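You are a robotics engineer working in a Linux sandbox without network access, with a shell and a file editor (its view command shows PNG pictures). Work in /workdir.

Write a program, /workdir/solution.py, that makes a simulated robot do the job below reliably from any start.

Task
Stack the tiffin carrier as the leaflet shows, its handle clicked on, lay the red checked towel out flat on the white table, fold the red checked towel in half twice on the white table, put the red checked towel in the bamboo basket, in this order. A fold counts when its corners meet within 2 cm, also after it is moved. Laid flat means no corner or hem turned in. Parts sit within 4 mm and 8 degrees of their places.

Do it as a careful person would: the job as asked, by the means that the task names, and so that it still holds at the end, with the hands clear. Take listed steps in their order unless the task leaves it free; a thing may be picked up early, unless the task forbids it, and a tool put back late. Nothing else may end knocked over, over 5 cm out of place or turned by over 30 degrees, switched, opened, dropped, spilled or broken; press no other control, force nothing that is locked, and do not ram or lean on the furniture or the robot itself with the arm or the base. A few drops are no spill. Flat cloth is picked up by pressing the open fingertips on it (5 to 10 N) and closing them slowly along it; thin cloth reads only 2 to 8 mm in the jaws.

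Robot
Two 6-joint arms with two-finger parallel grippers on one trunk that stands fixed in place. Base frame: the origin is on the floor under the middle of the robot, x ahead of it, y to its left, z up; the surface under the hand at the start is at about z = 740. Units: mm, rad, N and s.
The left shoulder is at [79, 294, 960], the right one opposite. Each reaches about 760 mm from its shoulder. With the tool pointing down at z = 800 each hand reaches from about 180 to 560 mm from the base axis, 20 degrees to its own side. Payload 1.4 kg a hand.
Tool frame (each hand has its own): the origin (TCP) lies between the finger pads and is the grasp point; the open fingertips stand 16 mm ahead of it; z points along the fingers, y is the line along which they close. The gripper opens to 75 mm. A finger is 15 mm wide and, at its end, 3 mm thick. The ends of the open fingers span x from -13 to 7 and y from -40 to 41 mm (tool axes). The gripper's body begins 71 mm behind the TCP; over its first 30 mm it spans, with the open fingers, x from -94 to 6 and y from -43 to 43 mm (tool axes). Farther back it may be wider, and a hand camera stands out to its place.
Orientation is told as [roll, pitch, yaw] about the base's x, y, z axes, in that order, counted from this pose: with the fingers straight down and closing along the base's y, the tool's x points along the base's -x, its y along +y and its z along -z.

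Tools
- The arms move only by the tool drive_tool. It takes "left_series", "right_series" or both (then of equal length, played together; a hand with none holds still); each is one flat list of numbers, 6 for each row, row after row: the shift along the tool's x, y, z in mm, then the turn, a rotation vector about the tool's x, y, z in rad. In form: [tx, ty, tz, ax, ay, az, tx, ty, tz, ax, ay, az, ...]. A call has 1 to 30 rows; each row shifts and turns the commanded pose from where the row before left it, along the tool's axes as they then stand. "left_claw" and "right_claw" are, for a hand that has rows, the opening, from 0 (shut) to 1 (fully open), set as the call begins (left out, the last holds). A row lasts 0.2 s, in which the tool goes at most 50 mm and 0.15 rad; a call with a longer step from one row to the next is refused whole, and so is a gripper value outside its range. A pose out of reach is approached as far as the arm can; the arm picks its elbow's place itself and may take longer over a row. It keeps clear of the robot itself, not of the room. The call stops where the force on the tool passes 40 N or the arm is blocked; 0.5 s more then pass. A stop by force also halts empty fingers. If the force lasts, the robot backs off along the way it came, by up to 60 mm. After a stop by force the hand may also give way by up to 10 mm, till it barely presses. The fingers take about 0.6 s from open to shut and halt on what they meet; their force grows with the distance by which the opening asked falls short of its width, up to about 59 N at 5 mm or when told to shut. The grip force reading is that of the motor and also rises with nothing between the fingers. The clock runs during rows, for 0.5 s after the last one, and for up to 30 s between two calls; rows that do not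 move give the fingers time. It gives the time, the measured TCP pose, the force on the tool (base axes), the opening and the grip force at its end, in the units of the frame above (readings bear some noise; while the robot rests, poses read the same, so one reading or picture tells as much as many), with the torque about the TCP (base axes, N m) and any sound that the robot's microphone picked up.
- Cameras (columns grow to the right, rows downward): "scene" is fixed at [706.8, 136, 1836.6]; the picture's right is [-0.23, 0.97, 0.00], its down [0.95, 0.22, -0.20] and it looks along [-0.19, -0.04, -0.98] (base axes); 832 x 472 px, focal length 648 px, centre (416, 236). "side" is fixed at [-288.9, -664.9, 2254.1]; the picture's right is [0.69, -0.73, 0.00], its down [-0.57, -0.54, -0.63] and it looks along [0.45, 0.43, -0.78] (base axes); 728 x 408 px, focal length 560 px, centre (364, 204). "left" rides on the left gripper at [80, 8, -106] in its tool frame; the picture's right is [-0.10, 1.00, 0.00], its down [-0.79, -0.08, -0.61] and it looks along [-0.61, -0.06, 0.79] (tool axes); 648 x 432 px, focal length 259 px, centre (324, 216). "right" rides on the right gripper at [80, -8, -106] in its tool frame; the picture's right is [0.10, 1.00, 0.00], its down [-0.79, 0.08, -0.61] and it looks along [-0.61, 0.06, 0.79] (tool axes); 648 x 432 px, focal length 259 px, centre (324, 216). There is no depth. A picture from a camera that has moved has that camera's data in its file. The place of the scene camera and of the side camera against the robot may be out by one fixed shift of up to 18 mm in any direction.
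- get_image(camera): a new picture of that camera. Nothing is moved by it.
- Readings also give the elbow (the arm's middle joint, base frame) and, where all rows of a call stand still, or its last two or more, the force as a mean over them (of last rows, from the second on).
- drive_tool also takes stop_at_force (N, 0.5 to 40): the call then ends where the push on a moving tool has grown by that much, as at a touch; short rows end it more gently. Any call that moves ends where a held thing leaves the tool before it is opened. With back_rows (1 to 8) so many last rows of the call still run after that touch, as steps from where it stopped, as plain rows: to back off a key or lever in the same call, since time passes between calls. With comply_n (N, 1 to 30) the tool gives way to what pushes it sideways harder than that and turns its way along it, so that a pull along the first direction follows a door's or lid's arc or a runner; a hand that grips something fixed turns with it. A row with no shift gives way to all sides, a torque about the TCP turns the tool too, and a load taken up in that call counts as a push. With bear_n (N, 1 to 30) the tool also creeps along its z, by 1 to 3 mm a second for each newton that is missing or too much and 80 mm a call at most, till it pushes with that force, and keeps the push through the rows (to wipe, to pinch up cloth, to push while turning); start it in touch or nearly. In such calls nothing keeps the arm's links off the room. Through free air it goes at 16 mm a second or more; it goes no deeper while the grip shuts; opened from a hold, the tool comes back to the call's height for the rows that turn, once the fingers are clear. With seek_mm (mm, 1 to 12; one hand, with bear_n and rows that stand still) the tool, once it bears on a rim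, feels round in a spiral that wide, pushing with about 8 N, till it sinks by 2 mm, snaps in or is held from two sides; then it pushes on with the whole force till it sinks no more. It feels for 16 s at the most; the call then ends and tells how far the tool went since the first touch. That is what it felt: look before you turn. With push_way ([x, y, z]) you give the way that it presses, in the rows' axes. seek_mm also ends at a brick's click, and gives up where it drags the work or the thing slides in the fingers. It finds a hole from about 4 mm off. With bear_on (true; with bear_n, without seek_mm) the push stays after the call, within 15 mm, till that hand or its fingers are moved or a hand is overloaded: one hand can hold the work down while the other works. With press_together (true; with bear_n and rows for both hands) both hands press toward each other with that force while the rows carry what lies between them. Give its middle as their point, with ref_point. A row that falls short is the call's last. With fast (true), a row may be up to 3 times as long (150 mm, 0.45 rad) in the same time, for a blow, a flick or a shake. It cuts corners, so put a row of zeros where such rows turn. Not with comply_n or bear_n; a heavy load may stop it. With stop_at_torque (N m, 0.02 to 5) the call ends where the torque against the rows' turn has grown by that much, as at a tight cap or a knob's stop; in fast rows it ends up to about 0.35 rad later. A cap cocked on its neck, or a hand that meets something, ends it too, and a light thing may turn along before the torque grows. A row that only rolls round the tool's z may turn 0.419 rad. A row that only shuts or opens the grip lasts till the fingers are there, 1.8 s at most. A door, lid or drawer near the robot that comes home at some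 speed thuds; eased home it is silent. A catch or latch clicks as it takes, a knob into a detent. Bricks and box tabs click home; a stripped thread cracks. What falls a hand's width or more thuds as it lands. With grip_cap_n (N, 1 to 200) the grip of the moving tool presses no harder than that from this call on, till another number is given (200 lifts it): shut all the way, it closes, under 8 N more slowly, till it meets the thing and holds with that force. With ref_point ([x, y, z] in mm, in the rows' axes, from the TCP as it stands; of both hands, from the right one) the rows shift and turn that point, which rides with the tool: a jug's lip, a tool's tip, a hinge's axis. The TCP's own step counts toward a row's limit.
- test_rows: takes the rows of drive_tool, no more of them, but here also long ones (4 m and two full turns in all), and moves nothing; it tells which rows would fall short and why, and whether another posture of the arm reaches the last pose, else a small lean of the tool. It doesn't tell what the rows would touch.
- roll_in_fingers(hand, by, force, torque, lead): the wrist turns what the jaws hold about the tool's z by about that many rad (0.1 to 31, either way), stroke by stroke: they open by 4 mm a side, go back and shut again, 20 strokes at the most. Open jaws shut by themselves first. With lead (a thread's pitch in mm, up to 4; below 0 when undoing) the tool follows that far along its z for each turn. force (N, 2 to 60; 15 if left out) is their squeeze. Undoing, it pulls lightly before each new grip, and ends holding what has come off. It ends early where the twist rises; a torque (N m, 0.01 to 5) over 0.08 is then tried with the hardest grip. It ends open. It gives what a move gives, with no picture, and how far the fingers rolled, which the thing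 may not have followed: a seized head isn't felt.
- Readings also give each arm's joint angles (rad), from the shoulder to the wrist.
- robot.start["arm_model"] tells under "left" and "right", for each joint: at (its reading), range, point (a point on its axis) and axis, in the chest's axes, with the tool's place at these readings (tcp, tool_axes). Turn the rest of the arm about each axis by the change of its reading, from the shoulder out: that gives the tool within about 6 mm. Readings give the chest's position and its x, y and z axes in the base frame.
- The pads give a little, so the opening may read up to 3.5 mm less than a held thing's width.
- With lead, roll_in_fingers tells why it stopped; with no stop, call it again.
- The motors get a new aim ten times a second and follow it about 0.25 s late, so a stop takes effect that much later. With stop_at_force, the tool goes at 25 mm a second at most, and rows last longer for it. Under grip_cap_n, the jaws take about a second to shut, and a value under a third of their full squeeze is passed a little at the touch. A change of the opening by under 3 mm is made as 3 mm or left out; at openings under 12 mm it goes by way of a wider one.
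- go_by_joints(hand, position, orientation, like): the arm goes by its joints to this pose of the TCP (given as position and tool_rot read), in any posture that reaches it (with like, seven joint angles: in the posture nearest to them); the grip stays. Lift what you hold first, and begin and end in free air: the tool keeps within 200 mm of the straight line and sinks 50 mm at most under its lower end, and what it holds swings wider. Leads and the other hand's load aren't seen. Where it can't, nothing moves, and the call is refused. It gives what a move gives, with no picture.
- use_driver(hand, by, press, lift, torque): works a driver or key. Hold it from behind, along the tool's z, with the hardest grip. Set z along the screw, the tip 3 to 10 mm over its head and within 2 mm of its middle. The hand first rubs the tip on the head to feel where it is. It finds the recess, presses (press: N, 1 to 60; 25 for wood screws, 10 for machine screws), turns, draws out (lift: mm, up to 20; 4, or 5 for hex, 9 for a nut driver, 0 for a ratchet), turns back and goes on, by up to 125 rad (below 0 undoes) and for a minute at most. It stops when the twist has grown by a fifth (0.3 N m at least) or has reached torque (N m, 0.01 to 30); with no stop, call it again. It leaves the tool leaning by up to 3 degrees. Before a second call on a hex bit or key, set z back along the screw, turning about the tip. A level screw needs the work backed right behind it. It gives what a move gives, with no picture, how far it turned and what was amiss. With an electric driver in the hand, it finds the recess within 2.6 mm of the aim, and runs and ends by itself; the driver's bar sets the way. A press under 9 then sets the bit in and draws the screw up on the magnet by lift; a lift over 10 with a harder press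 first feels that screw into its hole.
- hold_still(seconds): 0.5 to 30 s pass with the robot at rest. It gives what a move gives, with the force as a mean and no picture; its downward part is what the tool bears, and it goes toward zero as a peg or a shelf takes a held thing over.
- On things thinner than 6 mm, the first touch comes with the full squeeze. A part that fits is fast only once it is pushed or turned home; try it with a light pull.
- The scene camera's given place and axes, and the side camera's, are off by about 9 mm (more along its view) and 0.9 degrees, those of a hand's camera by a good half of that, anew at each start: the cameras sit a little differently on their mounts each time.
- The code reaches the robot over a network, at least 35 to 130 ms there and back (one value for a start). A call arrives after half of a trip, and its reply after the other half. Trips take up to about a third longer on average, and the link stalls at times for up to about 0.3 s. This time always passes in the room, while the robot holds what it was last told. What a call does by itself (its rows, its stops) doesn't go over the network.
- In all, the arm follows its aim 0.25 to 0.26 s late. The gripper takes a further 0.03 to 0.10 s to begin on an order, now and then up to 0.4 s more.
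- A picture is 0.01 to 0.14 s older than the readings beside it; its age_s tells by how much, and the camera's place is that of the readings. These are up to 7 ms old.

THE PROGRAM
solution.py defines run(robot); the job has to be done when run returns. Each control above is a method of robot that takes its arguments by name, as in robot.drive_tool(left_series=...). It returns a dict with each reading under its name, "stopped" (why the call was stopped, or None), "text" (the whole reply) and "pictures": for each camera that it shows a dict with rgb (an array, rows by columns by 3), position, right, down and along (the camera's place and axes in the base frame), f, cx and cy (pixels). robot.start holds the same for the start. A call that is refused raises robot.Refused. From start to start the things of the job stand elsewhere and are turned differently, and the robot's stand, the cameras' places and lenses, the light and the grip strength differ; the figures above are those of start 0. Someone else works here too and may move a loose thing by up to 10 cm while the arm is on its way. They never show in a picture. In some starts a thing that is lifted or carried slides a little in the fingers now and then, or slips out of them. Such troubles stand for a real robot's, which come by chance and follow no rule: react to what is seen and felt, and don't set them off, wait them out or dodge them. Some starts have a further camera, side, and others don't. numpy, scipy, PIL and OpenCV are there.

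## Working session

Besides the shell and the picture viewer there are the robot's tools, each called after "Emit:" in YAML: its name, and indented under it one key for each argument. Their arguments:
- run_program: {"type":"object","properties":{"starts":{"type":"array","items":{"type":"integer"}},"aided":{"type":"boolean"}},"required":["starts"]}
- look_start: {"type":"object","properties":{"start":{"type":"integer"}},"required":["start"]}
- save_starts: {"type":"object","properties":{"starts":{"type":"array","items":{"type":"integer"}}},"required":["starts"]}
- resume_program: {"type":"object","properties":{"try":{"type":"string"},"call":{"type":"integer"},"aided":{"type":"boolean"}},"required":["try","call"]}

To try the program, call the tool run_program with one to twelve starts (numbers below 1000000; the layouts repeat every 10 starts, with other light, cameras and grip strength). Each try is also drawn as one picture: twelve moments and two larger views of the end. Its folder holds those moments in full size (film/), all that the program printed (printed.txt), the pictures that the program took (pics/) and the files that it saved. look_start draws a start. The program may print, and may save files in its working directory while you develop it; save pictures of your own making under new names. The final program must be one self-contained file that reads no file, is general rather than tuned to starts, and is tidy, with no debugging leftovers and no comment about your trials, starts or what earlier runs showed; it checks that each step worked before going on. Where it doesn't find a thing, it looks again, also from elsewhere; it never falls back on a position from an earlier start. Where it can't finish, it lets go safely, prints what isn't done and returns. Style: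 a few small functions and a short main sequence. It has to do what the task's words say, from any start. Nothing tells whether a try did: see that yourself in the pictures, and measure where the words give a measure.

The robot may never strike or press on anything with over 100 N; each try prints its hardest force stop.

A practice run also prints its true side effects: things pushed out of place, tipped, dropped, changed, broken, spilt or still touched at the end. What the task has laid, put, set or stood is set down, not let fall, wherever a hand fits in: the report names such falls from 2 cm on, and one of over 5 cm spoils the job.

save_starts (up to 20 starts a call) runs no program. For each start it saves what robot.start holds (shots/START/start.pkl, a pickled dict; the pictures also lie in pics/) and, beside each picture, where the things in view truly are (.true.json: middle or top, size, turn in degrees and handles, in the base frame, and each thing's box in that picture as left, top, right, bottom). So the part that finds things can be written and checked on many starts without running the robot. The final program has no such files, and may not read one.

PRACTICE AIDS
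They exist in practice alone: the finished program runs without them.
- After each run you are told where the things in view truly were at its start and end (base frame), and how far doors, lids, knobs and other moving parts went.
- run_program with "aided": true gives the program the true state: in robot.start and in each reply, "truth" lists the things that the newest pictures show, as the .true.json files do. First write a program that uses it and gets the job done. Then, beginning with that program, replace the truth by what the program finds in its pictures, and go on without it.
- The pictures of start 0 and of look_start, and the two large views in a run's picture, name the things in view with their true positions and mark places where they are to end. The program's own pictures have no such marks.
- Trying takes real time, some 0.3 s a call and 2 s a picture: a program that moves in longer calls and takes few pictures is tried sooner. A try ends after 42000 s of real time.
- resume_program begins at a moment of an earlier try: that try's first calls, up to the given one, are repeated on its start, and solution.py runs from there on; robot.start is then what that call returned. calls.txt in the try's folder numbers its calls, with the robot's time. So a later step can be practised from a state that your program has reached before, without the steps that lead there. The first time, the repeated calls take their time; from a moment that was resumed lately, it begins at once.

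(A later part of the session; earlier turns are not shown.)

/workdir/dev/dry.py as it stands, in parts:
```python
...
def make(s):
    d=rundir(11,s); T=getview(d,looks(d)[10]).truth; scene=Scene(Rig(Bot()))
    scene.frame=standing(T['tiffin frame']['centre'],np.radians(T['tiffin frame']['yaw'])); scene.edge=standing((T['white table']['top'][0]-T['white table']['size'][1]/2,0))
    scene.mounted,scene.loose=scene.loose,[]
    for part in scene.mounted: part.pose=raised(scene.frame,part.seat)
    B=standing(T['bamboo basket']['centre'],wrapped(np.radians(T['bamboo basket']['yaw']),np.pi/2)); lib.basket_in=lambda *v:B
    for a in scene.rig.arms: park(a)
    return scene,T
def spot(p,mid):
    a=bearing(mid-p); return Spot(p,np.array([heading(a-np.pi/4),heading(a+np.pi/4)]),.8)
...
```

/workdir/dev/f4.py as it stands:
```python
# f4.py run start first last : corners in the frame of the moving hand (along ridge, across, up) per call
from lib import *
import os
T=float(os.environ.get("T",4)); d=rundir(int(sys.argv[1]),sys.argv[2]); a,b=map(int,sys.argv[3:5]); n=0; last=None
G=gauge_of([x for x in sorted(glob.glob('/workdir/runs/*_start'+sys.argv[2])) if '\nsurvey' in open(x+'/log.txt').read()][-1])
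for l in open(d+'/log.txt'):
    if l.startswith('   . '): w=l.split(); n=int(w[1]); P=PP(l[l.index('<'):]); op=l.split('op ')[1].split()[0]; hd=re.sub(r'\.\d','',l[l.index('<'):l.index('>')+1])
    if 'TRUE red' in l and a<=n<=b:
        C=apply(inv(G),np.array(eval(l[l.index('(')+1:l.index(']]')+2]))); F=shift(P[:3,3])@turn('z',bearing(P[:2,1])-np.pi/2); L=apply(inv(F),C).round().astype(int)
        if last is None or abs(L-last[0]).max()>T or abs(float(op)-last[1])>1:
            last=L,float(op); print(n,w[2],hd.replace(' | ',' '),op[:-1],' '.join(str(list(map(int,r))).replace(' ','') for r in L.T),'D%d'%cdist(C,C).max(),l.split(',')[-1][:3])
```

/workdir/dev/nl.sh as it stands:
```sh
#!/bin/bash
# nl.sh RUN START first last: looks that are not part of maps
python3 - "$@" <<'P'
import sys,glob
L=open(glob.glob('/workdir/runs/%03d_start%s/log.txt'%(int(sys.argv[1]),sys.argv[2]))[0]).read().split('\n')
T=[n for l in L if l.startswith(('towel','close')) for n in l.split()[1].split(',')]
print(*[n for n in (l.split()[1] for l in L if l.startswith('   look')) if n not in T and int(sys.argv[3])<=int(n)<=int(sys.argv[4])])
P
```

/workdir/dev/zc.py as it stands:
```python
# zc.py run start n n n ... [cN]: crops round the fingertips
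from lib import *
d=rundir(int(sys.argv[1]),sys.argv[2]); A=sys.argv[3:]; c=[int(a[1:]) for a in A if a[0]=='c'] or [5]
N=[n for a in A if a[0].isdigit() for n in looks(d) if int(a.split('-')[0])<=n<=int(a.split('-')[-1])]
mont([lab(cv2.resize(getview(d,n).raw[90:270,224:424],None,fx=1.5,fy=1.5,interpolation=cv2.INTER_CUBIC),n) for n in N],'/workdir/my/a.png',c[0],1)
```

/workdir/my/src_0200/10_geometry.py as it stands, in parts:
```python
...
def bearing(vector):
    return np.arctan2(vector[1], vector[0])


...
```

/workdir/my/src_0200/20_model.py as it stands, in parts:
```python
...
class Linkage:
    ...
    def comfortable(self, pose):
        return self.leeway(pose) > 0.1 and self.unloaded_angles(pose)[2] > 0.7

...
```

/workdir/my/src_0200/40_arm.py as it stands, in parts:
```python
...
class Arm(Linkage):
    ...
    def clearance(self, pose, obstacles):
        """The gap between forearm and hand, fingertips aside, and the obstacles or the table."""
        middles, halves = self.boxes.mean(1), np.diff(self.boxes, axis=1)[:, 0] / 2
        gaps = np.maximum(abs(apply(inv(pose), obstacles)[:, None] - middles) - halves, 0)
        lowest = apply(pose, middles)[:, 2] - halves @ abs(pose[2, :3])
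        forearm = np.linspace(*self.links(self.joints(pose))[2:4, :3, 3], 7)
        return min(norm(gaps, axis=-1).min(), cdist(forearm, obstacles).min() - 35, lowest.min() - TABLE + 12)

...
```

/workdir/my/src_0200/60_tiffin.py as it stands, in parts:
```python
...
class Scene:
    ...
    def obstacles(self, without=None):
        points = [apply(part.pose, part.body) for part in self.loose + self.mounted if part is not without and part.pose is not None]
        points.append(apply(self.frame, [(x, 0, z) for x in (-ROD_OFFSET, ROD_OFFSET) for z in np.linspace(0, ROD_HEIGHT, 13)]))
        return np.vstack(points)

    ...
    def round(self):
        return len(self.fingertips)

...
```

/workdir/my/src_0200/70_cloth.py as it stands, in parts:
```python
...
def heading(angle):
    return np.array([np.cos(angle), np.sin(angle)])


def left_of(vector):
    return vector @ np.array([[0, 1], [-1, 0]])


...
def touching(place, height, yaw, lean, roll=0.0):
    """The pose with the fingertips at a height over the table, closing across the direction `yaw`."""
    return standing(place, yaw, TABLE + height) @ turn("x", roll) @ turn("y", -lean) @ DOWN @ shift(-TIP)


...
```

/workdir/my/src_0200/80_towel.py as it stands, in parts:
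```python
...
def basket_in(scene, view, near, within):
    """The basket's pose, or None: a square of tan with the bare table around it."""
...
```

Emit:
resume_program:
  try: "042_start65"
  call: 554
  aided: true

```text
start 65: the program ran to its end; ended at 876 s after 61 calls; force stops 0; side effects: none; picture: runs/059_start65/film.png
truly, at the start (base frame, mm): tiffin frame middle [416.0, 352.0, 831.0], turned -90.0 degrees; rice tier middle [466.0, 29.0, 766.0], turned 1.0 degrees; rendang tier middle [439.0, 195.0, 766.0], turned 175.0 degrees; green bean tier middle [569.0, 353.0, 766.0], turned -97.0 degrees; tiffin lid middle [642.0, 22.0, 753.0], turned 119.0 degrees; tiffin handle middle [580.0, 185.0, 749.0], turned -99.0 degrees; red checked towel middle [466.0, -245.0, 760.0], its own corners [[522.0, -164.0, 751.0], [500.0, -269.0, 741.0], [382.0, -347.0, 741.0], [472.0, -179.0, 741.0]], 20% lying open; white table top [737.0, 340.0, 740.0], turned -90.0 degrees; towel basket top [479.0, 593.0, 744.0], turned -92.0 degrees
truly, at the end (base frame, mm): tiffin frame middle [416.0, 351.0, 831.0], turned -90.0 degrees; rice tier middle [415.0, 350.0, 770.0], turned 90.0 degrees; rendang tier middle [415.0, 350.0, 816.0], turned -89.0 degrees; green bean tier middle [415.0, 350.0, 862.0], turned -89.0 degrees; tiffin lid middle [417.0, 352.0, 895.0], turned 114.0 degrees; tiffin handle middle [416.0, 351.0, 923.0], turned 91.0 degrees; red checked towel middle [490.0, -6.0, 759.0], its own corners [[521.0, -86.0, 741.0], [535.0, -42.0, 741.0], [506.0, -52.0, 741.0], [500.0, -57.0, 742.0]], 15% lying open; white table top [737.0, 340.0, 740.0], turned -90.0 degrees; towel basket top [479.0, 593.0, 744.0], turned -92.0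 degrees
^^^^^^^^^^^^^^^^^^^^^^^^^^
  File "solution.py", line 1540, in dangling
    raise Trouble(f"a place is out of the {arm.name} hand's reach")
<run_path>.Trouble: a place is out of the left hand's reach
```

```bash
cd /workdir/dev; tail -25 ../runs/059_start65/printed.txt | cut -c1-220; python3 f2.py 59 65 | cut -c1-200; python3 zc.py 59 65 $(./nl.sh 59 65 595 722) c5; T=3 python3 f4.py 59 65 584 724 | cut -c1-200 | tail -30; cat ../src/70_cloth.py
```

```text
^^^^^^^^^^^^^^^^^^^^^^^^^^
  File "solution.py", line 1540, in dangling
    raise Trouble(f"a place is out of the {arm.name} hand's reach")
<run_path>.Trouble: a place is out of the left hand's reach

65 g5.1 w3.8 w3.5 w3.8 [17 [167.8,164.4] s17.7 top758] @592 a place is out of the left hand's reach (p
584 r <451 23 859 y91 p-9 r-3> 19.7 [-74,-79,-74,-73] [149,135,146,150] [-109,-118,-117,-116] D18 758
605 l <464 91 747 y-49 p-11 r8> 19.7 [-2,13,1,-2] [-213,-208,-213,-215] [3,-6,-5,-4] D18 757
607 l <464 93 747 y-49 p-11 r9> 3.0 [6,19,8,5] [-204,-198,-203,-206] [3,-6,-5,-4] D16 757
609 l <389 29 1005 y-54 p-9 r33> 2.7 [35,45,39,33] [8,25,31,23] [-202,-204,-206,-207] D23 101
609 l <389 29 1005 y-54 p-9 r33> 2.7 [37,46,39,34] [11,29,35,26] [-201,-203,-206,-206] D24 101
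611 l <439 -201 1133 y6 p-55 r-53> 2.7 [43,30,15,16] [-6,65,50,49] [-176,-185,-189,-185] D72 115
612 l <447 60 758 y-23 p-1 r-1> 2.7 [105,105,84,82] [-116,-73,-92,-100] [-17,-17,-17,-17] D42 788
613 l <447 62 757 y-23 p-0 r-1> 19.7 [110,107,85,82] [-121,-74,-94,-102] [-16,-16,-16,-16] D46 786
614 l <448 62 864 y-23 p-1 r-1> 19.7 [110,106,83,80] [-122,-76,-96,-103] [-124,-124,-124,-123] D46 788
# ---------------------------------------------------------------- seeing the towel

CELL = 1.5      # the size of a cell in maps of the table

# A place on the towel's outline, the inward normals of the one or two hems there, and how surely it is a flat corner.
Spot = collections.namedtuple("Spot", "place normals quality")

# A rectangle with its axes (ahead, to the left), how far the outline strays from it, and the outline's
# corners: near left, near right, far left, far right.
Box = collections.namedtuple("Box", "middle axes sizes stray corners")


def heading(angle):
    return np.array([np.cos(angle), np.sin(angle)])


def left_of(vector):
    return vector @ np.array([[0, 1], [-1, 0]])


def redness(view):
    """How red each pixel is; wood and bamboo do not count."""
    red, green, blue = np.moveaxis(np.log(cv2.GaussianBlur(view.rgb, (0, 0), 0.9) + 0.05), -1, 0)
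    return red - green - 1.5 * np.maximum(green - blue - 0.1, 0)


def table_map(views, layer, points):
    """A layer of several pictures laid out over the table, each cell from the nearest camera that sees it."""
    weights = np.array([view.sees(points) / norm(points - view.eye, axis=-1) for view in views])
    values = np.array([view.sample(layer(view), points) for view in views])
    seen = weights.max(0) > 0
    return np.take_along_axis(values, weights.argmax(0)[None], 0)[0] * seen, seen


class Outline:
    """The towel's outline on the table as some views show it; its points run anticlockwise, 2 mm apart."""

    def __init__(self, views, edge, height=2.0):
        self.origin = np.array([180.0, np.clip(views[0].eye[1], -100, 300) - 500])
        cells = grid(np.arange(0, 620, CELL), np.arange(0, 1000, CELL), TABLE + height) + np.r_[self.origin, 0]
        red, seen = table_map(views, redness, cells)
        self.red = cv2.morphologyEx(np.maximum(red, 0), cv2.MORPH_TOPHAT, disk(35))
        over_floor = apply(inv(edge), cells)[..., 0] < 3
        _, labels = cv2.connectedComponents((self.red > np.where(over_floor, 0.11, 0.05)).astype(np.uint8))
        mask = np.isin(labels, labels[cv2.erode(self.red, disk(5)) > 0.14]).astype(np.uint8)
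        contours = cv2.findContours(cv2.morphologyEx(mask, cv2.MORPH_CLOSE, disk(31)), cv2.RETR_EXTERNAL, cv2.CHAIN_APPROX_NONE)[0]
        if max(map(cv2.contourArea, contours), default=0) < 1000:
            raise Trouble("the towel is not in sight")
        points = gaussian_filter1d(max(contours, key=cv2.contourArea)[:, 0, ::-1] * CELL + self.origin, 1, axis=0, mode="wrap")
        lengths = np.cumsum(norm(points - np.roll(points, 1, 0), axis=1))
        self.points = points[np.searchsorted(lengths, np.arange(0, lengths[-1], 2))]
        self.cut_off = self.at(cv2.erode(seen.astype(np.float32), disk(25)), self.points) < 0.5

    def at(self, layer, places):
        return map_coordinates(layer, np.moveaxis((places - self.origin) / CELL, -1, 0), order=1)

    def stretch(self, first, last):
        return self.points[np.arange(first, last) % len(self.points)]

    def corner(self, index):
        """The corner that the outline makes at a point. A true one is square, has a red hem on both legs, and checks in line with them."""
        legs = self.stretch(index - 22, index - 2), self.stretch(index + 3, index + 23)
        normals = np.array([left_of(unit(leg[10:].mean(0) - leg[:10].mean(0))) for leg in legs])
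        inward = bearing(normals.sum(0))
        square = np.array([heading(inward - np.pi / 4), heading(inward + np.pi / 4)])
        if abs(normals[0] @ normals[1]) > 0.4:
            return Spot(self.points[index], square, 0.0)
        place = np.linalg.solve(normals, [leg.mean(0) @ normal + 1 for leg, normal in zip(legs, normals)])
        hem = min(np.percentile(np.max([self.at(self.red, leg + d * normal) for d in (0, 1.5, 3)], 0), 15) for leg, normal in zip(legs, normals))
        checks = np.sqrt(self.at(self.red, place + grid(np.arange(4, 46, 2), np.arange(4, 46, 2), 0)[..., :2] @ inv(normals).T) + 0.1)
        stray = checks - checks.mean(0) - checks.mean(1)[:, None] + checks.mean()
        return Spot(place, square, min(hem / 0.05, 1) * max(1 - 2 * stray.var() / checks.var(), 0.05))

    def corners(self):
        """All sharp places of the outline, the best first."""
        before, after = (unit(np.roll(self.points, by, 0) - self.points) for by in (18, -18))
        sharpness = np.where((left_of(after) * before).sum(1) > 0, (before * after).sum(1), -1)
        peaks = (sharpness == maximum_filter1d(sharpness, 31, mode="wrap")) & (sharpness > -0.6) & ~self.cut_off
        return sorted(map(self.corner, np.flatnonzero(peaks)), key=lambda spot: -spot.quality)

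    def index(self, place):
        return norm(self.points - place, axis=1).argmin()

    def box(self):
        """The rectangle that the outline runs along."""
        ways = bearing((np.roll(self.points, -8, 0) - np.roll(self.points, 8, 0)).T)
        yaw = np.angle(np.exp(4j * ways).sum()) / 4
        axes = np.array([heading(yaw), left_of(heading(yaw))])
        local, sides = self.points @ axes.T, np.round((ways - yaw) / (np.pi / 2)) % 4
        low, high = np.array([[np.median(local[sides == side, axis]) for axis, side in enumerate(pair)] for pair in ((3, 0), (1, 2))])
        middle, sizes = (low + high) / 2, high - low
        corners = [self.corner((local @ way).argmax()) for way in ((-1, 1), (-1, -1), (1, 1), (1, -1))]
        return Box(middle @ axes, axes, sizes, abs((abs(local - middle) - sizes / 2).max(1)).max(), corners)


def look_at(scene, arm, place, distance=340):
    """A view from above that has a place in the middle of what the fingers leave free."""
    sight = shift(-arm.mount[:3, 3] - distance * np.array([-0.27, 0, 0.96]))
    poses = [arm.leaning(np.r_[place, TABLE], lean) @ sight for lean in np.arange(-0.25, 0.9, 0.05)]
    travel(arm, next(filter(arm.comfortable, poses), poses[-1]), scene.around(arm), claw=0)
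    return arm.look()


def see_towel(scene, arm, place, looks=6, distance=340, height=2.0):
    """Look down at a place, and then wherever the towel goes on beyond what has been seen."""
    views = []
    for _ in range(looks):
        views.append(look_at(scene, arm, place, distance))
        outline = Outline(views, scene.edge, height)
        unseen = outline.points[outline.cut_off]
        if not len(unseen):
            break
        place = unseen[norm(unseen - unseen.mean(0), axis=1).argmin()]
    note('towel' if distance > 300 else 'close', ','.join(str(view.n) for view in views), *[(spot.place, spot.quality) for spot in outline.corners()])
    return outline


# ---------------------------------------------------------------- handling cloth

PINCH = 46.0        # how far apart the fingertips are put on the cloth


def fingertips(arm):
    return apply(arm.pose, TIP)[:2]


def touching(place, height, yaw, lean, roll=0.0):
    """The pose with the fingertips at a height over the table, closing across the direction `yaw`."""
    return standing(place, yaw, TABLE + height) @ turn("x", roll) @ turn("y", -lean) @ DOWN @ shift(-TIP)


def pinching(scene, arm, spot, ridge=None, width=PINCH):
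    """The best pose with both open fingertips on the cloth at a spot, or None. The camera looks along the ridge that they will raise."""
    away, obstacles = bearing(spot.place - arm.base[:2]), scene.obstacles()
    wanted = wrapped(bearing(left_of(spot.normals.sum(0))) + arm.side, np.pi) - arm.side if ridge is None else bearing(ridge)
    options = itertools.product(np.arange(-2.4, 2.41, 0.1), np.arange(0, 0.81, 0.08))
    for off, lean in sorted(options, key=lambda option: abs(option[0]) + option[1] / 3):
        across = left_of(heading(wanted + off))
        place = spot.place + ((width - 6) / 4 + width / 2 * np.maximum(abs(spot.normals @ across), 0.3)) @ spot.normals
        pose = touching(place, 3, wanted + off, lean)
        if (abs(wanted + off - away) < 2 and scene.depth(place) > width / 2 * abs(across[0]) + 4
                and arm.comfortable(pose) and arm.clearance(pose, obstacles) > 12):
            return pose
    return None


def look_closer(scene, arm, spot):
    """The spot as the hand's own camera sees it from nearby."""
    outline = see_towel(scene, arm, spot.place + 15 * spot.normals.sum(0), looks=1, distance=240)
    for corner in outline.corners():
        if len(spot.normals) == 2 and corner.quality > 0.3 and norm(corner.place - spot.place) < 40:
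            return corner
    place = outline.points[outline.index(spot.place - 20 * spot.normals.sum(0) * (len(spot.normals) - 1))]
    if norm(place - spot.place) > 45:
        raise Trouble("the towel is not where it was")
    return Spot(place, spot.normals, 0.0)


def straddle(scene, arm, pose, width):
    """Come down to a pose with the fingers open, to take hold of the cloth between them."""
    travel(arm, arm.eased(raised(pose, 47)), scene.around(arm), claw=width)
    arm.move(raised(pose, 11), pace=20, within=4)
    arm.move(pose, pace=5, within=2)
    scene.holding.append(arm)


def gather(scene, arm, pose, width, force=7.5, thickness=0.0):
    """Press the open fingertips on the cloth just under a pose and close them along it.

    If they catch less than `thickness`, they stroke the cloth flat again and close from farther apart.
    """
    straddle(scene, arm, pose, width)
    step = arm.winding(arm.angles, force / 4)
    arm.rig.play({arm: [step] * 4})
    arm.look()  # DEBUG
    arm.grip(0, 3 if thickness else 1)
    if arm.opening < thickness:
        note('walk', arm.opening, arm.look().n)
        arm.grip(width + 10, 1)
        arm.look()  # DEBUG
        arm.grip(0, 1)
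    arm.rig.play({arm: [-step] * 4})
    note('gather', arm.name, pose, width, arm.opening, arm.look().n)


def pinch(scene, arm, spot, ridge=None):
    """Take hold of the towel at a spot of its outline."""
    for width in PINCH + np.array([0, 5, 11, 18]):
        spot = look_closer(scene, arm, spot)
        pose = pinching(scene, arm, spot, ridge, width)
        if pose is None:
            raise Trouble(f"the towel is out of the {arm.name} hand's reach")
        gather(scene, arm, pose, width)
        if arm.opening > 0.6:
            return
        let_lie(scene, [arm])
    raise Trouble("the fingers do not catch the towel")


def carrying(arm, place, height, yaw=0.0):
    """A pose with the fingertips at a height over a place."""
    return arm.easy(np.r_[place, TABLE + height], np.clip(yaw - bearing(place - arm.base[:2]), -1.8, 1.8)) @ shift(-TIP)


def dangling(scene, arm, lean, place, height, yaw):
    """A station at which a held ridge stays level: the hand leans as it did when it gripped, and only rolls about the ridge."""
    for roll in sorted(np.arange(-0.9, 0.91, 0.06), key=abs):
        pose = touching(place, height, yaw, lean, roll)
        if arm.comfortable(pose) and arm.clearance(pose, scene.obstacles()) > 12:
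            return {arm: pose}
    raise Trouble(f"a place is out of the {arm.name} hand's reach")


def lifted(scene, height):
    return {arm: carrying(arm, fingertips(arm), height, arm.angles[[0, 5]].sum()) for arm in scene.holding}


def span(scene):
    return norm(np.subtract(*map(fingertips, scene.rig.arms)))


def abreast(scene, apart, yaw, depth, height, slant=0.0):
    """Both hands side by side at a depth on the table; the left one stays back by the part `slant` of that depth."""
    back = slant * max(depth, 0)
    across = np.sqrt(apart ** 2 - back ** 2)
    aside = min(across / 2, 140)
    places = scene.spot(depth - back, aside), scene.spot(depth, aside - across)
    return {arm: carrying(arm, place, height, -arm.side * (yaw if apart > 275 else 0.5)) for arm, place in zip(scene.rig.arms, places)}


def carry(scene, stations, pace=25.0, still=0):
    """Lead the hands that hold the towel, in step, through stations that each give a pose for every hand."""
    paths = {arm: [arm.pose] for arm in stations[0]}
    for station in stations:
        count = max(len(arm.line(paths[arm][-1], pose, pace)) for arm, pose in station.items())
        for arm, pose in station.items():
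            paths[arm] += map(arm.eased, arm.line(paths[arm][-1], pose, pace, count))
    for arm, path in paths.items():
        if not is_free(arm, path[1:], scene.obstacles(), 2):
            raise Trouble(f"the {arm.name} hand finds no free way")
    scene.rig.drive({arm: path[1:] for arm, path in paths.items()}, still=still)
    if any(arm.opening < 0.4 for arm in scene.holding):
        raise Trouble("the towel has slipped out")
    if any(norm((arm.pose - path[-1])[:3, 3]) > 45 for arm, path in paths.items()):
        raise Trouble("a hand has not got to its place")


def lay_over_edge(scene, station, hang, depth, height):
    """Lower the hanging towel before the table's near edge and draw it onto the table; the edge combs it straight.

    `station` gives the hands' poses for a depth on the table and a height.
    """
    before = max(-60, 186 - scene.edge[0, 3])
    carry(scene, [station(before, hang)], still=4)
    way = (before, hang / 2), (0.2 * depth, 0.3 * hang), (depth - 55, height + 14), (depth, height)
    carry(scene, [station(*place) for place in way], pace=12 + hang / 40)


def let_lie(scene, arms):
    """Open the hands and lift them well clear of the cloth."""
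    scene.rig.drive({arm: [] for arm in arms}, 20, 1)
    scene.holding = [arm for arm in scene.holding if arm not in arms]
    paths = {arm: [arm.pose] for arm in arms}
    for arm, path in paths.items():
        for _ in range(2):
            path += arm.line(path[-1], arm.eased(raised(path[-1], 55 * (path[-1][2, 3] < TABLE + 150))), count=3)
    scene.rig.drive({arm: path[1:] for arm, path in paths.items()})


def drag(scene, starts, ends):
    """Press the shut fingers of both hands on the cloth and slide it along the table."""
    def station(places, height):
        return {arm: carrying(arm, place, height, -1.3 * arm.side) for arm, place in zip(scene.rig.arms, places)}

    for arm in scene.rig.arms:
        travel(arm, station(starts, 50)[arm], scene.around(arm), claw=0)
        arm.move(station(starts, 8)[arm], pace=15, within=3)
    carry(scene, [station(starts, -7), station(ends, -7)], pace=10)
    carry(scene, [station(ends, 60)], pace=15)


def iron(scene, arm, corner):
    """Flatten a corner's tip if it stands up: the shut fingers pass outward just over the cloth, and press on the tip."""
    def at(inside, height):
        return carrying(arm, corner.place + inside * corner.normals.sum(0), height, -1.3 * arm.side)

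    travel(arm, at(36, 45), scene.around(arm), claw=0)
    for inside, height in ((26, 9), (15, 7), (4, 6)):
        arm.move(at(inside, height), pace=12, within=2)
        arm.look()  # DEBUG
    arm.move(at(4, -8), pace=7)
    arm.look()  # DEBUG
    arm.move(at(0, 60), pace=20)
```

View /workdir/runs/059_start65/film.png

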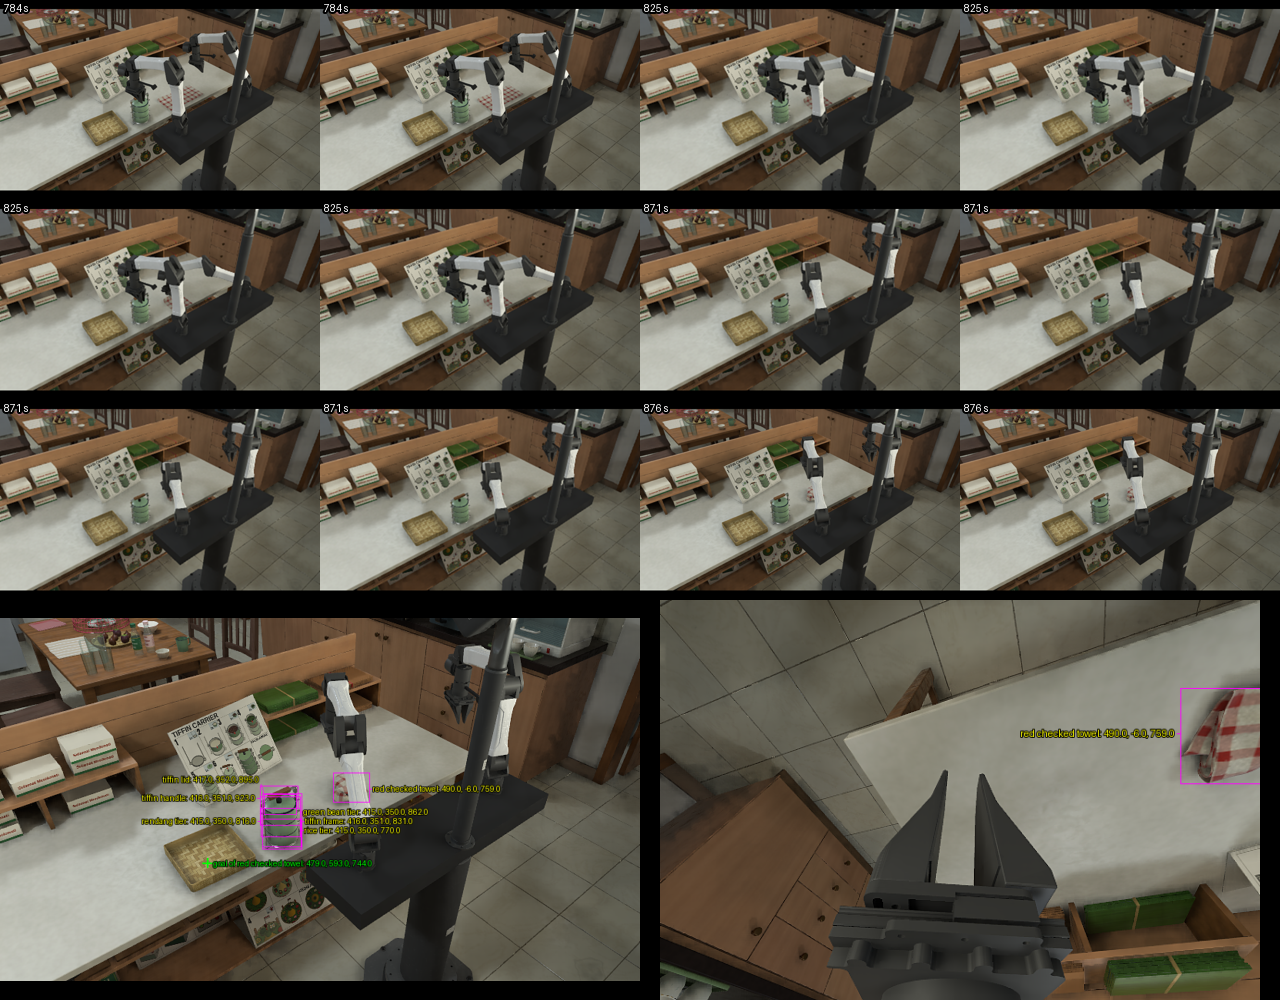

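View /workdir/my/a.png

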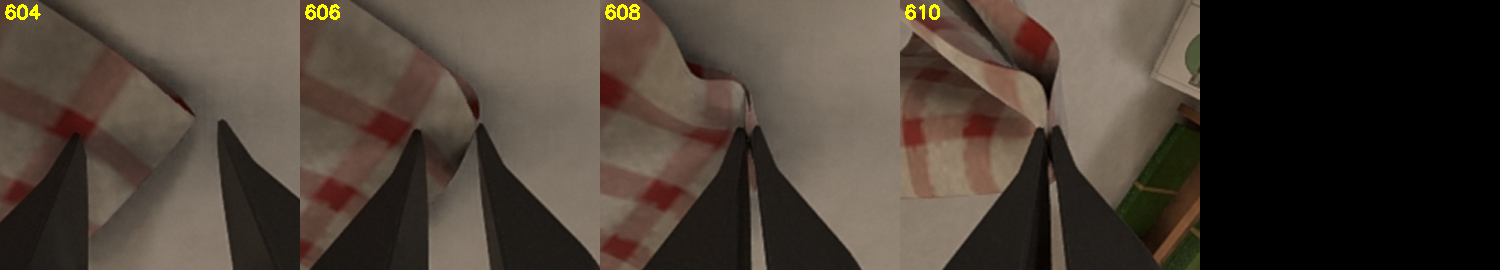

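```bash
cd /workdir; cat src/40_arm.py src/90_main.py; cat dev/resume.py; cat dev/x24.py dev/x25.py; cat dev/dry.py
```

```text
# ---------------------------------------------------------------- moving

class Arm(Linkage):
    """One arm of the robot. All poses given to it and told by it are true ones."""

    def __init__(self, rig, name):
        super().__init__(name)
        self.rig = rig
        self.play = np.zeros(6)
        self.angles = self.joints(self.read_pose())
        self.mount[:3, 3] = apply(inv(self.read_pose()), rig.readings["pictures"][name]["position"])
        self.boxes = np.array([[[-40, -34, -62], [10, 34, -28]],                                    # roots of the fingers
                               [[-94, -48, -130], [10, 48, -62]],                                   # gripper body
                               [[-110, -65, -280], [20, 65, -130]],                                 # wrist
                               [[0, -14, -150], [80, 14, -105]],                                    # camera stalk
                               [[66, 8 * self.side - 17, -132], [104, 8 * self.side + 17, -92]]])   # camera

    def reading(self, what):
        return self.rig.readings[f"{self.name}_{what}"]

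    def read_pose(self):
        roll, pitch, yaw = self.reading("tool_rot")
        return shift(self.reading("position")) @ turn("z", yaw) @ turn("y", pitch) @ turn("x", roll) @ DOWN

    def follow(self):
        angles = self.joints(self.read_pose())
        self.play = np.clip(self.play - (angles - self.angles), -PLAY, PLAY)
        self.angles = angles

    @property
    def pose(self):
        return self.true_pose(self.angles + self.play, self.weight_torques(self.angles + self.faults[:6]), self.faults)

    @property
    def opening(self):
        return self.reading("opening")

    def line(self, start, end, pace=40.0, count=0):
        """Poses along the straight way; a wide turn goes round the side that the wrist allows."""
        yaw = (self.joints(end) - self.joints(start))[[0, 5]].sum()
        yaw += wrapped(bearing((end @ inv(start))[:2, :2].ravel() @ [[1, 0], [0, -1], [0, 1], [1, 0]]) - yaw)
        rest = step_between(start, turn("z", -yaw) @ end)[3:]
        way = end[:3, 3] - start[:3, 3]
        count = max(count, 1 + int(norm(way) / pace), 1 + int((abs(yaw) + norm(rest)) / 0.135))
        poses = []
        for part in np.arange(1, count + 1) / count:
            pose = turn("z", yaw * part) @ start @ step_pose(np.r_[0, 0, 0, rest * part])
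            pose[:3, 3] = start[:3, 3] + way * part
            poses.append(pose)
        return poses

    def sweep(self, start, end, pace=45.0):
        """Poses along the way on which all joints turn evenly."""
        error = self.shoulder_error(self.faults)
        first, last = (self.joints(inv(error) @ pose) for pose in (start, end))
        poses = [error @ self.links(q)[-1] for q in np.linspace(first, last, 9)]
        steps = np.array([step_between(a, b) for a, b in zip(poses, poses[1:])])
        count = 1 + int(8 * max(norm(steps[:, :3], axis=1).max() / pace, norm(steps[:, 3:], axis=1).max() / 0.135))
        return [error @ self.links(q)[-1] for q in np.linspace(first, last, count + 1)[1:]]

    def through(self, poses, pace=40.0):
        return [pose for start, end in zip(poses, poses[1:]) for pose in self.line(start, end, pace)]

    def rows(self, path):
        poses = [self.read_pose()] + [self.links(self.motor_angles(pose) - self.play)[-1] for pose in path]
        return [step_between(start, end) for start, end in zip(poses, poses[1:])]

    def clearance(self, pose, obstacles):
        """The gap between forearm and hand, fingertips aside, and the obstacles or the table."""
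        middles, halves = self.boxes.mean(1), np.diff(self.boxes, axis=1)[:, 0] / 2
        gaps = np.maximum(abs(apply(inv(pose), obstacles)[:, None] - middles) - halves, 0)
        lowest = apply(pose, middles)[:, 2] - halves @ abs(pose[2, :3])
        forearm = np.linspace(*self.links(self.joints(pose))[2:4, :3, 3], 7)
        return min(norm(gaps, axis=-1).min(), cdist(forearm, obstacles).min() - 35, lowest.min() - TABLE + 12)

    def run(self, path, claw=None, still=0, **options):
        return self.rig.drive({self: path}, claw, still, **options)

    def move(self, pose, pace=40.0, within=None, **options):
        """Go straight to a pose; with `within`, correct the soft joints' error down to that many mm."""
        self.run(self.line(self.pose, pose, pace), **options)
        if within:
            self.settle(pose, within)

    def settle(self, pose, within):
        for attempt in range(8):
            error = step_between(self.pose, pose)
            if norm(error[:3]) < within and norm(error[3:]) * 100 < within:
                return
            if attempt > 4 and norm(error[:3]) > 8:
                raise Trouble(f"the {self.name} hand is blocked")
            self.run(self.line(self.pose, self.pose @ step_pose(error * (0.9 if attempt < 2 else 0.6))))

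    def grip(self, opening, still=3, **options):
        return self.run([], opening, still, **options)

    def press(self, force, still=12):
        """Push straight down with this force."""
        self.run([], still=still, bear_n=force, push_way=(-self.pose[2, :3]).tolist())

    def look(self):
        picture = self.rig.robot.get_image(camera=self.name)["pictures"][self.name]
        return View(self, picture, self.opening, self.play)


class Rig:
    """The robot with its two arms."""

    def __init__(self, robot):
        self.robot, self.readings, self.heard = robot, robot.start, ""
        self.left, self.right = self.arms = Arm(self, "left"), Arm(self, "right")

    def other(self, arm):
        return self.arms[arm is self.left]

    def drive(self, paths, claw=None, still=0, **options):
        """Follow paths of equal length, one for each arm named; True at a touch. `claw` is an opening in mm."""
        if any(arm.leeway(pose) < -0.03 for arm, path in paths.items() for pose in path):
            raise Trouble("a move is out of reach")
        return self.play({arm: arm.rows(path) for arm, path in paths.items()}, claw, still, **options)

    def play(self, steps, claw=None, still=0, **options):
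        rows = {arm: steps[arm] + [np.zeros(6)] * still for arm in steps}
        for first in range(0, max(map(len, rows.values())), 30):
            for arm in rows:
                options[f"{arm.name}_series"] = np.ravel(rows[arm][first:first + 30]).tolist()
                if claw is not None:
                    options[f"{arm.name}_claw"] = claw / 75
            self.readings = self.robot.drive_tool(**options)
            self.heard += str(self.readings.get("heard", ""))
            for arm in self.arms:
                arm.follow()
            if self.readings["stopped"] and "stop_at_force" in options:
                return True
            if self.readings["stopped"]:
                raise Trouble(self.readings["stopped"])
        return False


def is_free(arm, path, obstacles, gap=8.0):
    return all(arm.leeway(pose) > 0.02 and arm.clearance(pose, obstacles) > gap for pose in path)


def route(arm, start, end, obstacles, load=()):
    """A way on which the hand, its fingertips and the points of its load pass above the obstacles."""
    points = np.vstack([TIP + [0, -25, 0], TIP, TIP + [0, 25, 0], *load])

    def passes(pose):
        offsets = apply(pose, points)[:, None] - obstacles
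        return not ((norm(offsets[..., :2], axis=-1) < 22) & (offsets[..., 2] < 6)).any()

    def lifted(pose, height, inward):
        if height <= pose[2, 3] and not inward:
            return pose
        return arm.eased(shift(unit((arm.base - pose[:3, 3])[:2]) * inward, max(0, height - pose[2, 3])) @ pose)

    gap = min(10, arm.clearance(start, obstacles) - 1, arm.clearance(end, obstacles) - 1)
    detours = sorted(itertools.product((0, 110, 170, 215, 250, 275), (0, 40, 90, 150), (0, 40, 90, 150)), key=sum)
    for connect, (height, first, second) in itertools.product((arm.line, arm.sweep), detours):
        up, down = lifted(start, TABLE + height, first), lifted(end, TABLE + height, second)
        if is_free(arm, (up, down), obstacles, gap):
            fine, path = (arm.line(start, up, pace) * (up is not start) + connect(up, down, pace)
                          + arm.line(down, end, pace) * (down is not end) for pace in (15, 30 if len(load) else 45))
            if is_free(arm, fine, obstacles, gap) and all(map(passes, fine[1:-2])):
                return path
    return None


def travel(arm, pose, obstacles, claw=None, within=None):
    path = route(arm, arm.pose, pose, obstacles, apply(inv(arm.hold), arm.held.body) if arm.held else ())
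    if path is None:
        raise Trouble(f"the {arm.name} hand finds no free way")
    arm.run(path, claw)
    if within:
        arm.settle(pose, within)


def rise(arm, height):
    """Go straight up to a height over the table, or as far as the arm reaches."""
    poses = (arm.eased(raised(arm.pose, lift)) for lift in np.arange(20, TABLE + height + 20 - arm.pose[2, 3], 20))
    arm.run(arm.through([arm.pose, *itertools.takewhile(lambda pose: arm.leeway(pose) > 0.03, poses)]))


# ---------------------------------------------------------------- the job

def let_go(scene, arm):
    """Put back what the hand holds, open it and lift it clear."""
    part = arm.held
    try:
        if part and arm.opening > 0.8 and (arm.pose @ inv(arm.hold))[2, 3] > part.pose[2, 3] + 5:
            if in_frame(scene, arm.pose @ inv(arm.hold)):
                lift_off_rods(arm)
            travel(arm, raised(part.pose, 60) @ arm.hold, scene.obstacles(part))
            set_down(arm, part.pose)
    except Trouble:
        lowest = apply(arm.pose @ inv(arm.hold), part.body)[:, 2].min()
        arm.move(raised(arm.pose, TABLE - lowest), pace=10, stop_at_force=16)
    if arm.held or arm.opening < 10:
        release(arm, np.zeros(3))
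    rise(arm, 240)


def put_towel_down(scene):
    """Open the hands that hold the towel; if it hangs from them, the last one lays it on the table first."""
    holding = [arm for arm in scene.rig.arms if arm in scene.holding and arm.opening > 0.4]
    last = holding[-1:] if any(arm.pose[2, 3] > TABLE + 60 for arm in holding) else []
    for arm in set(scene.holding) - set(last):
        let_lie(scene, [arm])
        park(arm)
    for arm in last:
        try:
            trail(scene, arm)
        except Trouble:
            travel(arm, carrying(arm, scene.spot(250, 0), 40), scene.around(arm))
        let_lie(scene, [arm])


def persist(scene, steps, reset, tries):
    """Do some steps in their order; after a mishap, let go and begin them again."""
    for remaining in reversed(range(tries)):
        try:
            for step in steps:
                note('STEP', step.__name__)
                step(scene)
                scene.done.add(step)
            return
        except (Trouble, scene.rig.robot.Refused) as trouble:
            note('TROUBLE', trouble, [f.name for f in _tb.extract_tb(trouble.__traceback__)][1:])
            scene.done -= set(steps)
            put_towel_down(scene)
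            for arm in scene.rig.arms:
                let_go(scene, arm)
            if not remaining:
                raise
            reset(scene)


JOB = {stack_carrier: "stacking the tiffin carrier", lay_flat: "laying the towel flat", fold_once: "the first fold",
       fold_again: "the second fold", put_in_basket: "putting the towel in the basket"}


def run(robot):
    scene = Scene(Rig(robot))
    try:
        survey(scene)
        persist(scene, [stack_carrier], survey, tries=6)
        keep_state(scene)  # DEBUG
        persist(scene, [lay_flat, fold_once, fold_again, put_in_basket], lambda scene: None, tries=1)
        for arm in scene.rig.arms:
            park(arm)
    except (Trouble, robot.Refused) as trouble:
        print(f"Stopped: {trouble}. Not done:", ", ".join(name for step, name in JOB.items() if step not in scene.done))


def resumed(robot):
    import glob, pickle
    import os; S = [pickle.load(open(f, 'rb')) for f in glob.glob('/workdir/runs/*_%s/state*.pkl' % os.getcwd().split('_')[-1])]
    S = min(S, key=lambda s: norm(np.subtract(s['pos'], robot.start['left_position'])) + norm(np.subtract(s.get('rpos', robot.start['right_position']), robot.start['right_position'])) + 0.01 * ('rpos' not in s))
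    robot.start['pictures'] = {h: dict(position=[0, 0, 0]) for h in ('left', 'right')}
    scene = Scene(Rig(robot))
    for arm, f, m in zip(scene.rig.arms, S['faults'], S['mounts']): arm.faults, arm.mount = f, m
    scene.frame, scene.edge = S['frame'], S['edge']
    scene.mounted, scene.loose = scene.loose, []
    for part in scene.mounted: part.pose = raised(scene.frame, part.seat)
    robot.truth = {**S['truth'], **robot.truth}; robot.n = globals().get('CALL', S['n'])
    if S.get('box'): scene.towel = Box(*S['box'][:4], [Spot(*s) for s in S['box'][4]])
    scene.gauge = scene.frame[:2, 3] - S['truth']['tiffin frame']['centre'][:2] if S['truth'] else 0
    note('resumed', S['n'], scene.frame, scene.edge, scene.gauge)
    return scene
def snap(scene, cams=('scene',)):
    r = scene.rig.robot
    for c in cams:
        p = r.get_image(camera=c)['pictures'][c]['rgb']; cv2.imwrite('s%03d_%s.png' % (r.n, c), np.asarray(p)[..., ::-1]); note('snap', r.n)
def true_corners(scene):
    return np.array(scene.rig.robot.truth['red checked towel']['own_corners'])[:, :2] + scene.gauge
def tip(pose): return apply(pose, TIP)
_loops = [0]
_ft = hem_ends
def hem_ends(scene, outline):
    _loops[0] += 1
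    if _loops[0] > 8: raise RuntimeError('loop budget')
    return _ft(scene, outline)
def run(robot):
    scene = Scene(Rig(robot))
    survey(scene)
    persist(scene, [stack_carrier], survey, tries=6)
    keep_state(scene)
    persist(scene, [lay_flat], lambda scene: None, tries=4)
    persist(scene, [fold_once, fold_again, put_in_basket], lambda scene: None, tries=1)
    for arm in scene.rig.arms: park(arm)
def run(robot):
    scene = resumed(robot)
    if scene.towel.sizes[0] > 250:
        note('flat', lies_flat(scene))
        persist(scene, [fold_once], lambda scene: None, tries=1)
    persist(scene, [fold_again, put_in_basket], lambda scene: None, tries=1)
# kinematic dry run of the towel steps over all layouts
import lib
from lib import *
import traceback
class Bot:
    class Refused(Exception): pass
    def __init__(s): s.start=pickle.load(open('/workdir/shots/0/start.pkl','rb')); s.R=dict(s.start); s.t=0
    def drive_tool(s,**k):
        s.R=R=dict(s.R); R['stopped']=None; n=0
        for h in ('left','right'):
            if h+'_series' not in k: continue
            r,p,y=R[h+'_tool_rot']; P=shift(R[h+'_position'])@turn('z',y)@turn('y',p)@turn('x',r)@DOWN
            for row in np.reshape(k[h+'_series'],(-1,6)):
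                assert norm(row[:3])<=50 and norm(row[3:])<=.15,row
                P=P@step_pose(row)
            n=len(k[h+'_series'])//6
            R[h+'_position']=P[:3,3]; R[h+'_tool_rot']=Rotation.from_matrix((P@DOWN)[:3,:3]).as_euler('xyz')
            if h+'_claw' in k: R[h+'_opening']=max(3,k[h+'_claw']*75)
        s.t+=.6+.2*n
        return R
for f in sys.argv[1:]: exec(open(f).read(),lib.__dict__)
class V: n=0
Arm.look=lambda s:V
lib.look_closer=lambda sc,a,s:(look_at(sc,a,s.place,240),s)[1]
lib.keep_state=lambda s:0
def cf(scene,arm,place,sizes,height):
    look_at(scene,arm,place); scene.towel=Box(place,np.eye(2),np.array(sizes),0,[])
lib.check_fold=cf
lib.TAKE=(40,8)
lib.see_towel=lambda sc,a,p,**k:(look_at(sc,a,p,k["distance"]),O(sc.towel))[1]
def make(s):
    d=rundir(11,s); T=getview(d,looks(d)[10]).truth; scene=Scene(Rig(Bot()))
    scene.frame=standing(T['tiffin frame']['centre'],np.radians(T['tiffin frame']['yaw'])); scene.edge=standing((T['white table']['top'][0]-T['white table']['size'][1]/2,0))
    scene.mounted,scene.loose=scene.loose,[]
    for part in scene.mounted: part.pose=raised(scene.frame,part.seat)
    B=standing(T['bamboo basket']['centre'],wrapped(np.radians(T['bamboo basket']['yaw']),np.pi/2)); lib.basket_in=lambda *v:B
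    for a in scene.rig.arms: park(a)
    return scene,T
def spot(p,mid):
    a=bearing(mid-p); return Spot(p,np.array([heading(a-np.pi/4),heading(a+np.pi/4)]),.8)
def flat(scene):
    m=scene.spot(195,0); return Box(m,np.eye(2),np.array([334.,334]),0,[spot(m+167*np.array(w),m) for w in ((-1,1),(-1,-1),(1,1),(1,-1))])
def s_trail(scene):
    L,R=scene.rig.arms
    pinch(scene,R,spot(np.array([450.,-330]),np.array([480.,-280]))); trail(scene,R); look_at(scene,L,scene.spot(140,20)); A=spot(scene.spot(140,40),scene.spot(140,-100)); assert can_take(scene,L,A,fingertips(R),False),'A'; pinch(scene,L,A)
    carry(scene,[lifted(scene,100),abreast(scene,340,.9,150,350)])
    for sp in (430,215,260,290,350): lay_over_edge(scene,functools.partial(abreast,scene,sp,.9,slant=np.interp(sp,(320,360),(0,.22))),min(345,690-sp),335,10)
    let_lie(scene,[R]); look_at(scene,R,scene.spot(100,-70))
    for aside,d in ((-50,60),(-120,130)):
        D=spot(scene.spot(d,aside),scene.spot(300,aside)); assert can_take(scene,R,D,fingertips(L)),'D'
    pinch(scene,R,D,fingertips(L)-D.place); carry(scene,[lifted(scene,100),abreast(scene,290,1.1,150,350)]); lay_over_edge(scene,functools.partial(abreast,scene,290,1.3),345,335,10)
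    carry(scene,[abreast(scene,290,1.1,150,350)]); put_towel_down(scene); park(R); scene.holding=[L]; L.grip(0); trail(scene,L); let_lie(scene,[L])
class O:
    def __init__(s,b): s.b=b
    def box(s): return s.b
def s_spread(scene):
    def ft(scene):
        park(scene.rig.left); look_at(scene,scene.rig.right,scene.spot(170,-60)); b=flat(scene); d=np.array([-120.,0]); return O(Box(b.middle+d,b.axes,b.sizes,0,[c._replace(place=c.place+d) for c in b.corners]))
    lib.find_towel=ft; park(scene.rig.left); b=flat(scene); smooth_out(scene,b._replace(corners=[c._replace(quality=0) for c in b.corners]))
def s_f1(scene): lib.find_towel=lambda sc:(park(sc.rig.left),O(flat(sc)))[1]; assert lies_flat(scene); park(scene.rig.left); scene.towel=flat(scene); fold_once(scene)
for s in (20,21,22,13,24,25,16,27,28,29):
    scene,T=make(s); out=[]
    for f in (s_trail,s_spread,s_f1,fold_again,put_in_basket):
        try: f(scene); out.append('%d'%scene.rig.robot.t)
        except Exception as e:
            out.append('%s: %s %s'%(f.__name__,e,[(x.name,x.lineno) for x in traceback.extract_tb(e.__traceback__)][1:]))
            scene.holding=[]
            for a in scene.rig.arms: park(a)
    print(s,scene.edge[0,3],scene.frame[:2,3],*out)
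```

```bash
cd /workdir/dev; cat > k1.py <<'EOF'
import lib
from lib import *
src=open('dry.py').read().split("def spot(")[0]
exec(src)
for s in (20,21,22,13,24,25,16,27,28,29):
    scene,T=make(s); arm=scene.rig.left; B=lib.basket_in()
    def need(place,h,yaw):
        for lean in np.arange(0,0.9,0.05):
            for roll in (0,0.1,-0.1):
                p=touching(np.array(place),h,yaw,lean,roll)
                if arm.comfortable(p) and arm.clearance(p,scene.obstacles())>12: return '%.2f'%lean
        return ' -- '
    yaw=bearing(B[:2,0])+np.pi/4; way=left_of(heading(yaw))
    aside=18-scene.spot(0,0)[1]; c=scene.spot(150,aside+75)
    print(s,scene.frame[:2,3].round(),B[:2,3].round(),'%.0f'%np.degrees(bearing(B[:2,0])),'|',need(c,5,-.8),need(c-50,230,-.8),need(c,230,-.8),'|',*[need(scene.frame[:2,3]+o,230,y) for o,y in (((110,-110),-.5),((140,0),0),((120,80),.3))],'|',*[need(B[:2,3]+o*way,h,yaw) for o,h in ((-170,230),(-130,215),(-60,170),(30,80),(100,14))])
EOF
python3 k1.py; grep -n "def comfortable" -A8 ../src/20_model.py; grep -n "def obstacles" -A22 ../src/*.py | cut -c1-200
```

```text
20 [387. 261.] [535. 496.] -3 | 0.00 0.25 0.30 | 0.25 0.30 0.20 | 0.80 0.65 0.40 0.15 0.10
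21 [420. 300.] [497. 543.] -6 | 0.00 0.25 0.30 | 0.35 0.40 0.35 | 0.60 0.50 0.35 0.15 0.10
22 [428. 251.] [486. 472.] 9 |  --  0.25 0.30 | 0.40 0.45 0.35 | 0.75 0.55 0.20 0.00 0.00
13 [406. 300.] [479. 548.] 13 | 0.00 0.25 0.30 | 0.30 0.35 0.30 | 0.80 0.60 0.35 0.05 0.00
24 [370. 300.] [441. 542.] -17 | 0.00 0.15 0.15 | 0.20 0.25 0.20 | 0.30 0.20 0.10 0.00 0.00
25 [439. 398.] [479. 593.] -2 | 0.00 0.25 0.30 | 0.35 0.50 0.50 | 0.60 0.55 0.35 0.20 0.15
16 [326. 352.] [391. 596.] -19 | 0.00 0.10 0.10 | 0.05 0.15 0.15 | 0.20 0.15 0.05 0.00 0.00
27 [398. 264.] [452. 534.] -2 | 0.00 0.25 0.30 | 0.30 0.35 0.25 | 0.45 0.35 0.15 0.00 0.00
28 [420. 350.] [479. 602.] 14 | 0.00 0.25 0.30 | 0.30 0.40 0.40 | 0.85 0.70 0.45 0.15 0.05
29 [420. 250.] [465. 463.] 2 |  --  0.25 0.30 | 0.40 0.40 0.35 | 0.55 0.40 0.10 0.00 0.00
88:    def comfortable(self, pose):
89-        return self.leeway(pose) > 0.1 and self.unloaded_angles(pose)[2] > 0.7
90-
91-    def leaning(self, point, lean=0.0, spin=0.0, roll=0.0):
92-        """The tool at a point, its fingers leaning away from the shoulder."""
93-        away = bearing(np.asarray(point) - self.base)
94-        return shift(point) @ turn("z", away) @ turn("y", -lean) @ turn("x", roll) @ turn("z", spin) @ DOWN
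95-
96-    def easy(self, point, spin=0.0, roll=0.0, least=0.0):
../src/60_tiffin.py:19:    def obstacles(self, without=None):
../src/60_tiffin.py-20-        points = [apply(part.pose, part.body) for part in self.loose + self.mounted if part is not without and part.pose is not None]
../src/60_tiffin.py-21-        points.append(apply(self.frame, [(x, 0, z) for x in (-ROD_OFFSET, ROD_OFFSET) for z in np.linspace(0, ROD_HEIGHT, 13)]))
../src/60_tiffin.py-22-        return np.vstack(points)
../src/60_tiffin.py-23-
../src/60_tiffin.py-24-    def around(self, arm):
../src/60_tiffin.py-25-        """The obstacles for an arm, with the other hand among them."""
../src/60_tiffin.py-26-        other = self.rig.other(arm)
../src/60_tiffin.py-27-        hand = [point for box in other.boxes for point in itertools.product(*np.linspace(*box, 3).T)]
../src/60_tiffin.py-28-        return np.vstack([self.obstacles(), apply(other.pose, hand + [TIP])])
../src/60_tiffin.py-29-
../src/60_tiffin.py-30-    def spot(self, depth, aside):
../src/60_tiffin.py-31-        """A place in the free part of the table, from the near edge and from the middle of that part."""
../src/60_tiffin.py-32-        return apply(self.edge, [depth, np.clip(self.frame[1, 3] - 335, -140, -30) + aside, 0])[:2]
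../src/60_tiffin.py-33-
../src/60_tiffin.py-34-    def depth(self, place):
../src/60_tiffin.py-35-        return apply(inv(self.edge), np.r_[place, TABLE])[0]
../src/60_tiffin.py-36-
../src/60_tiffin.py-37-    def rims(self, view):
../src/60_tiffin.py-38-        """The rims of the loose tiers in a view, as the calibration takes them."""
../src/60_tiffin.py-39-        view.tiers = find_tiers(view)
../src/60_tiffin.py-40-        return [((part.name, self.round), TABLE + RIM_HEIGHT, view.tiers[part.name]) for part in self.loose if part.name in view.tiers]
../src/60_tiffin.py-41-
```

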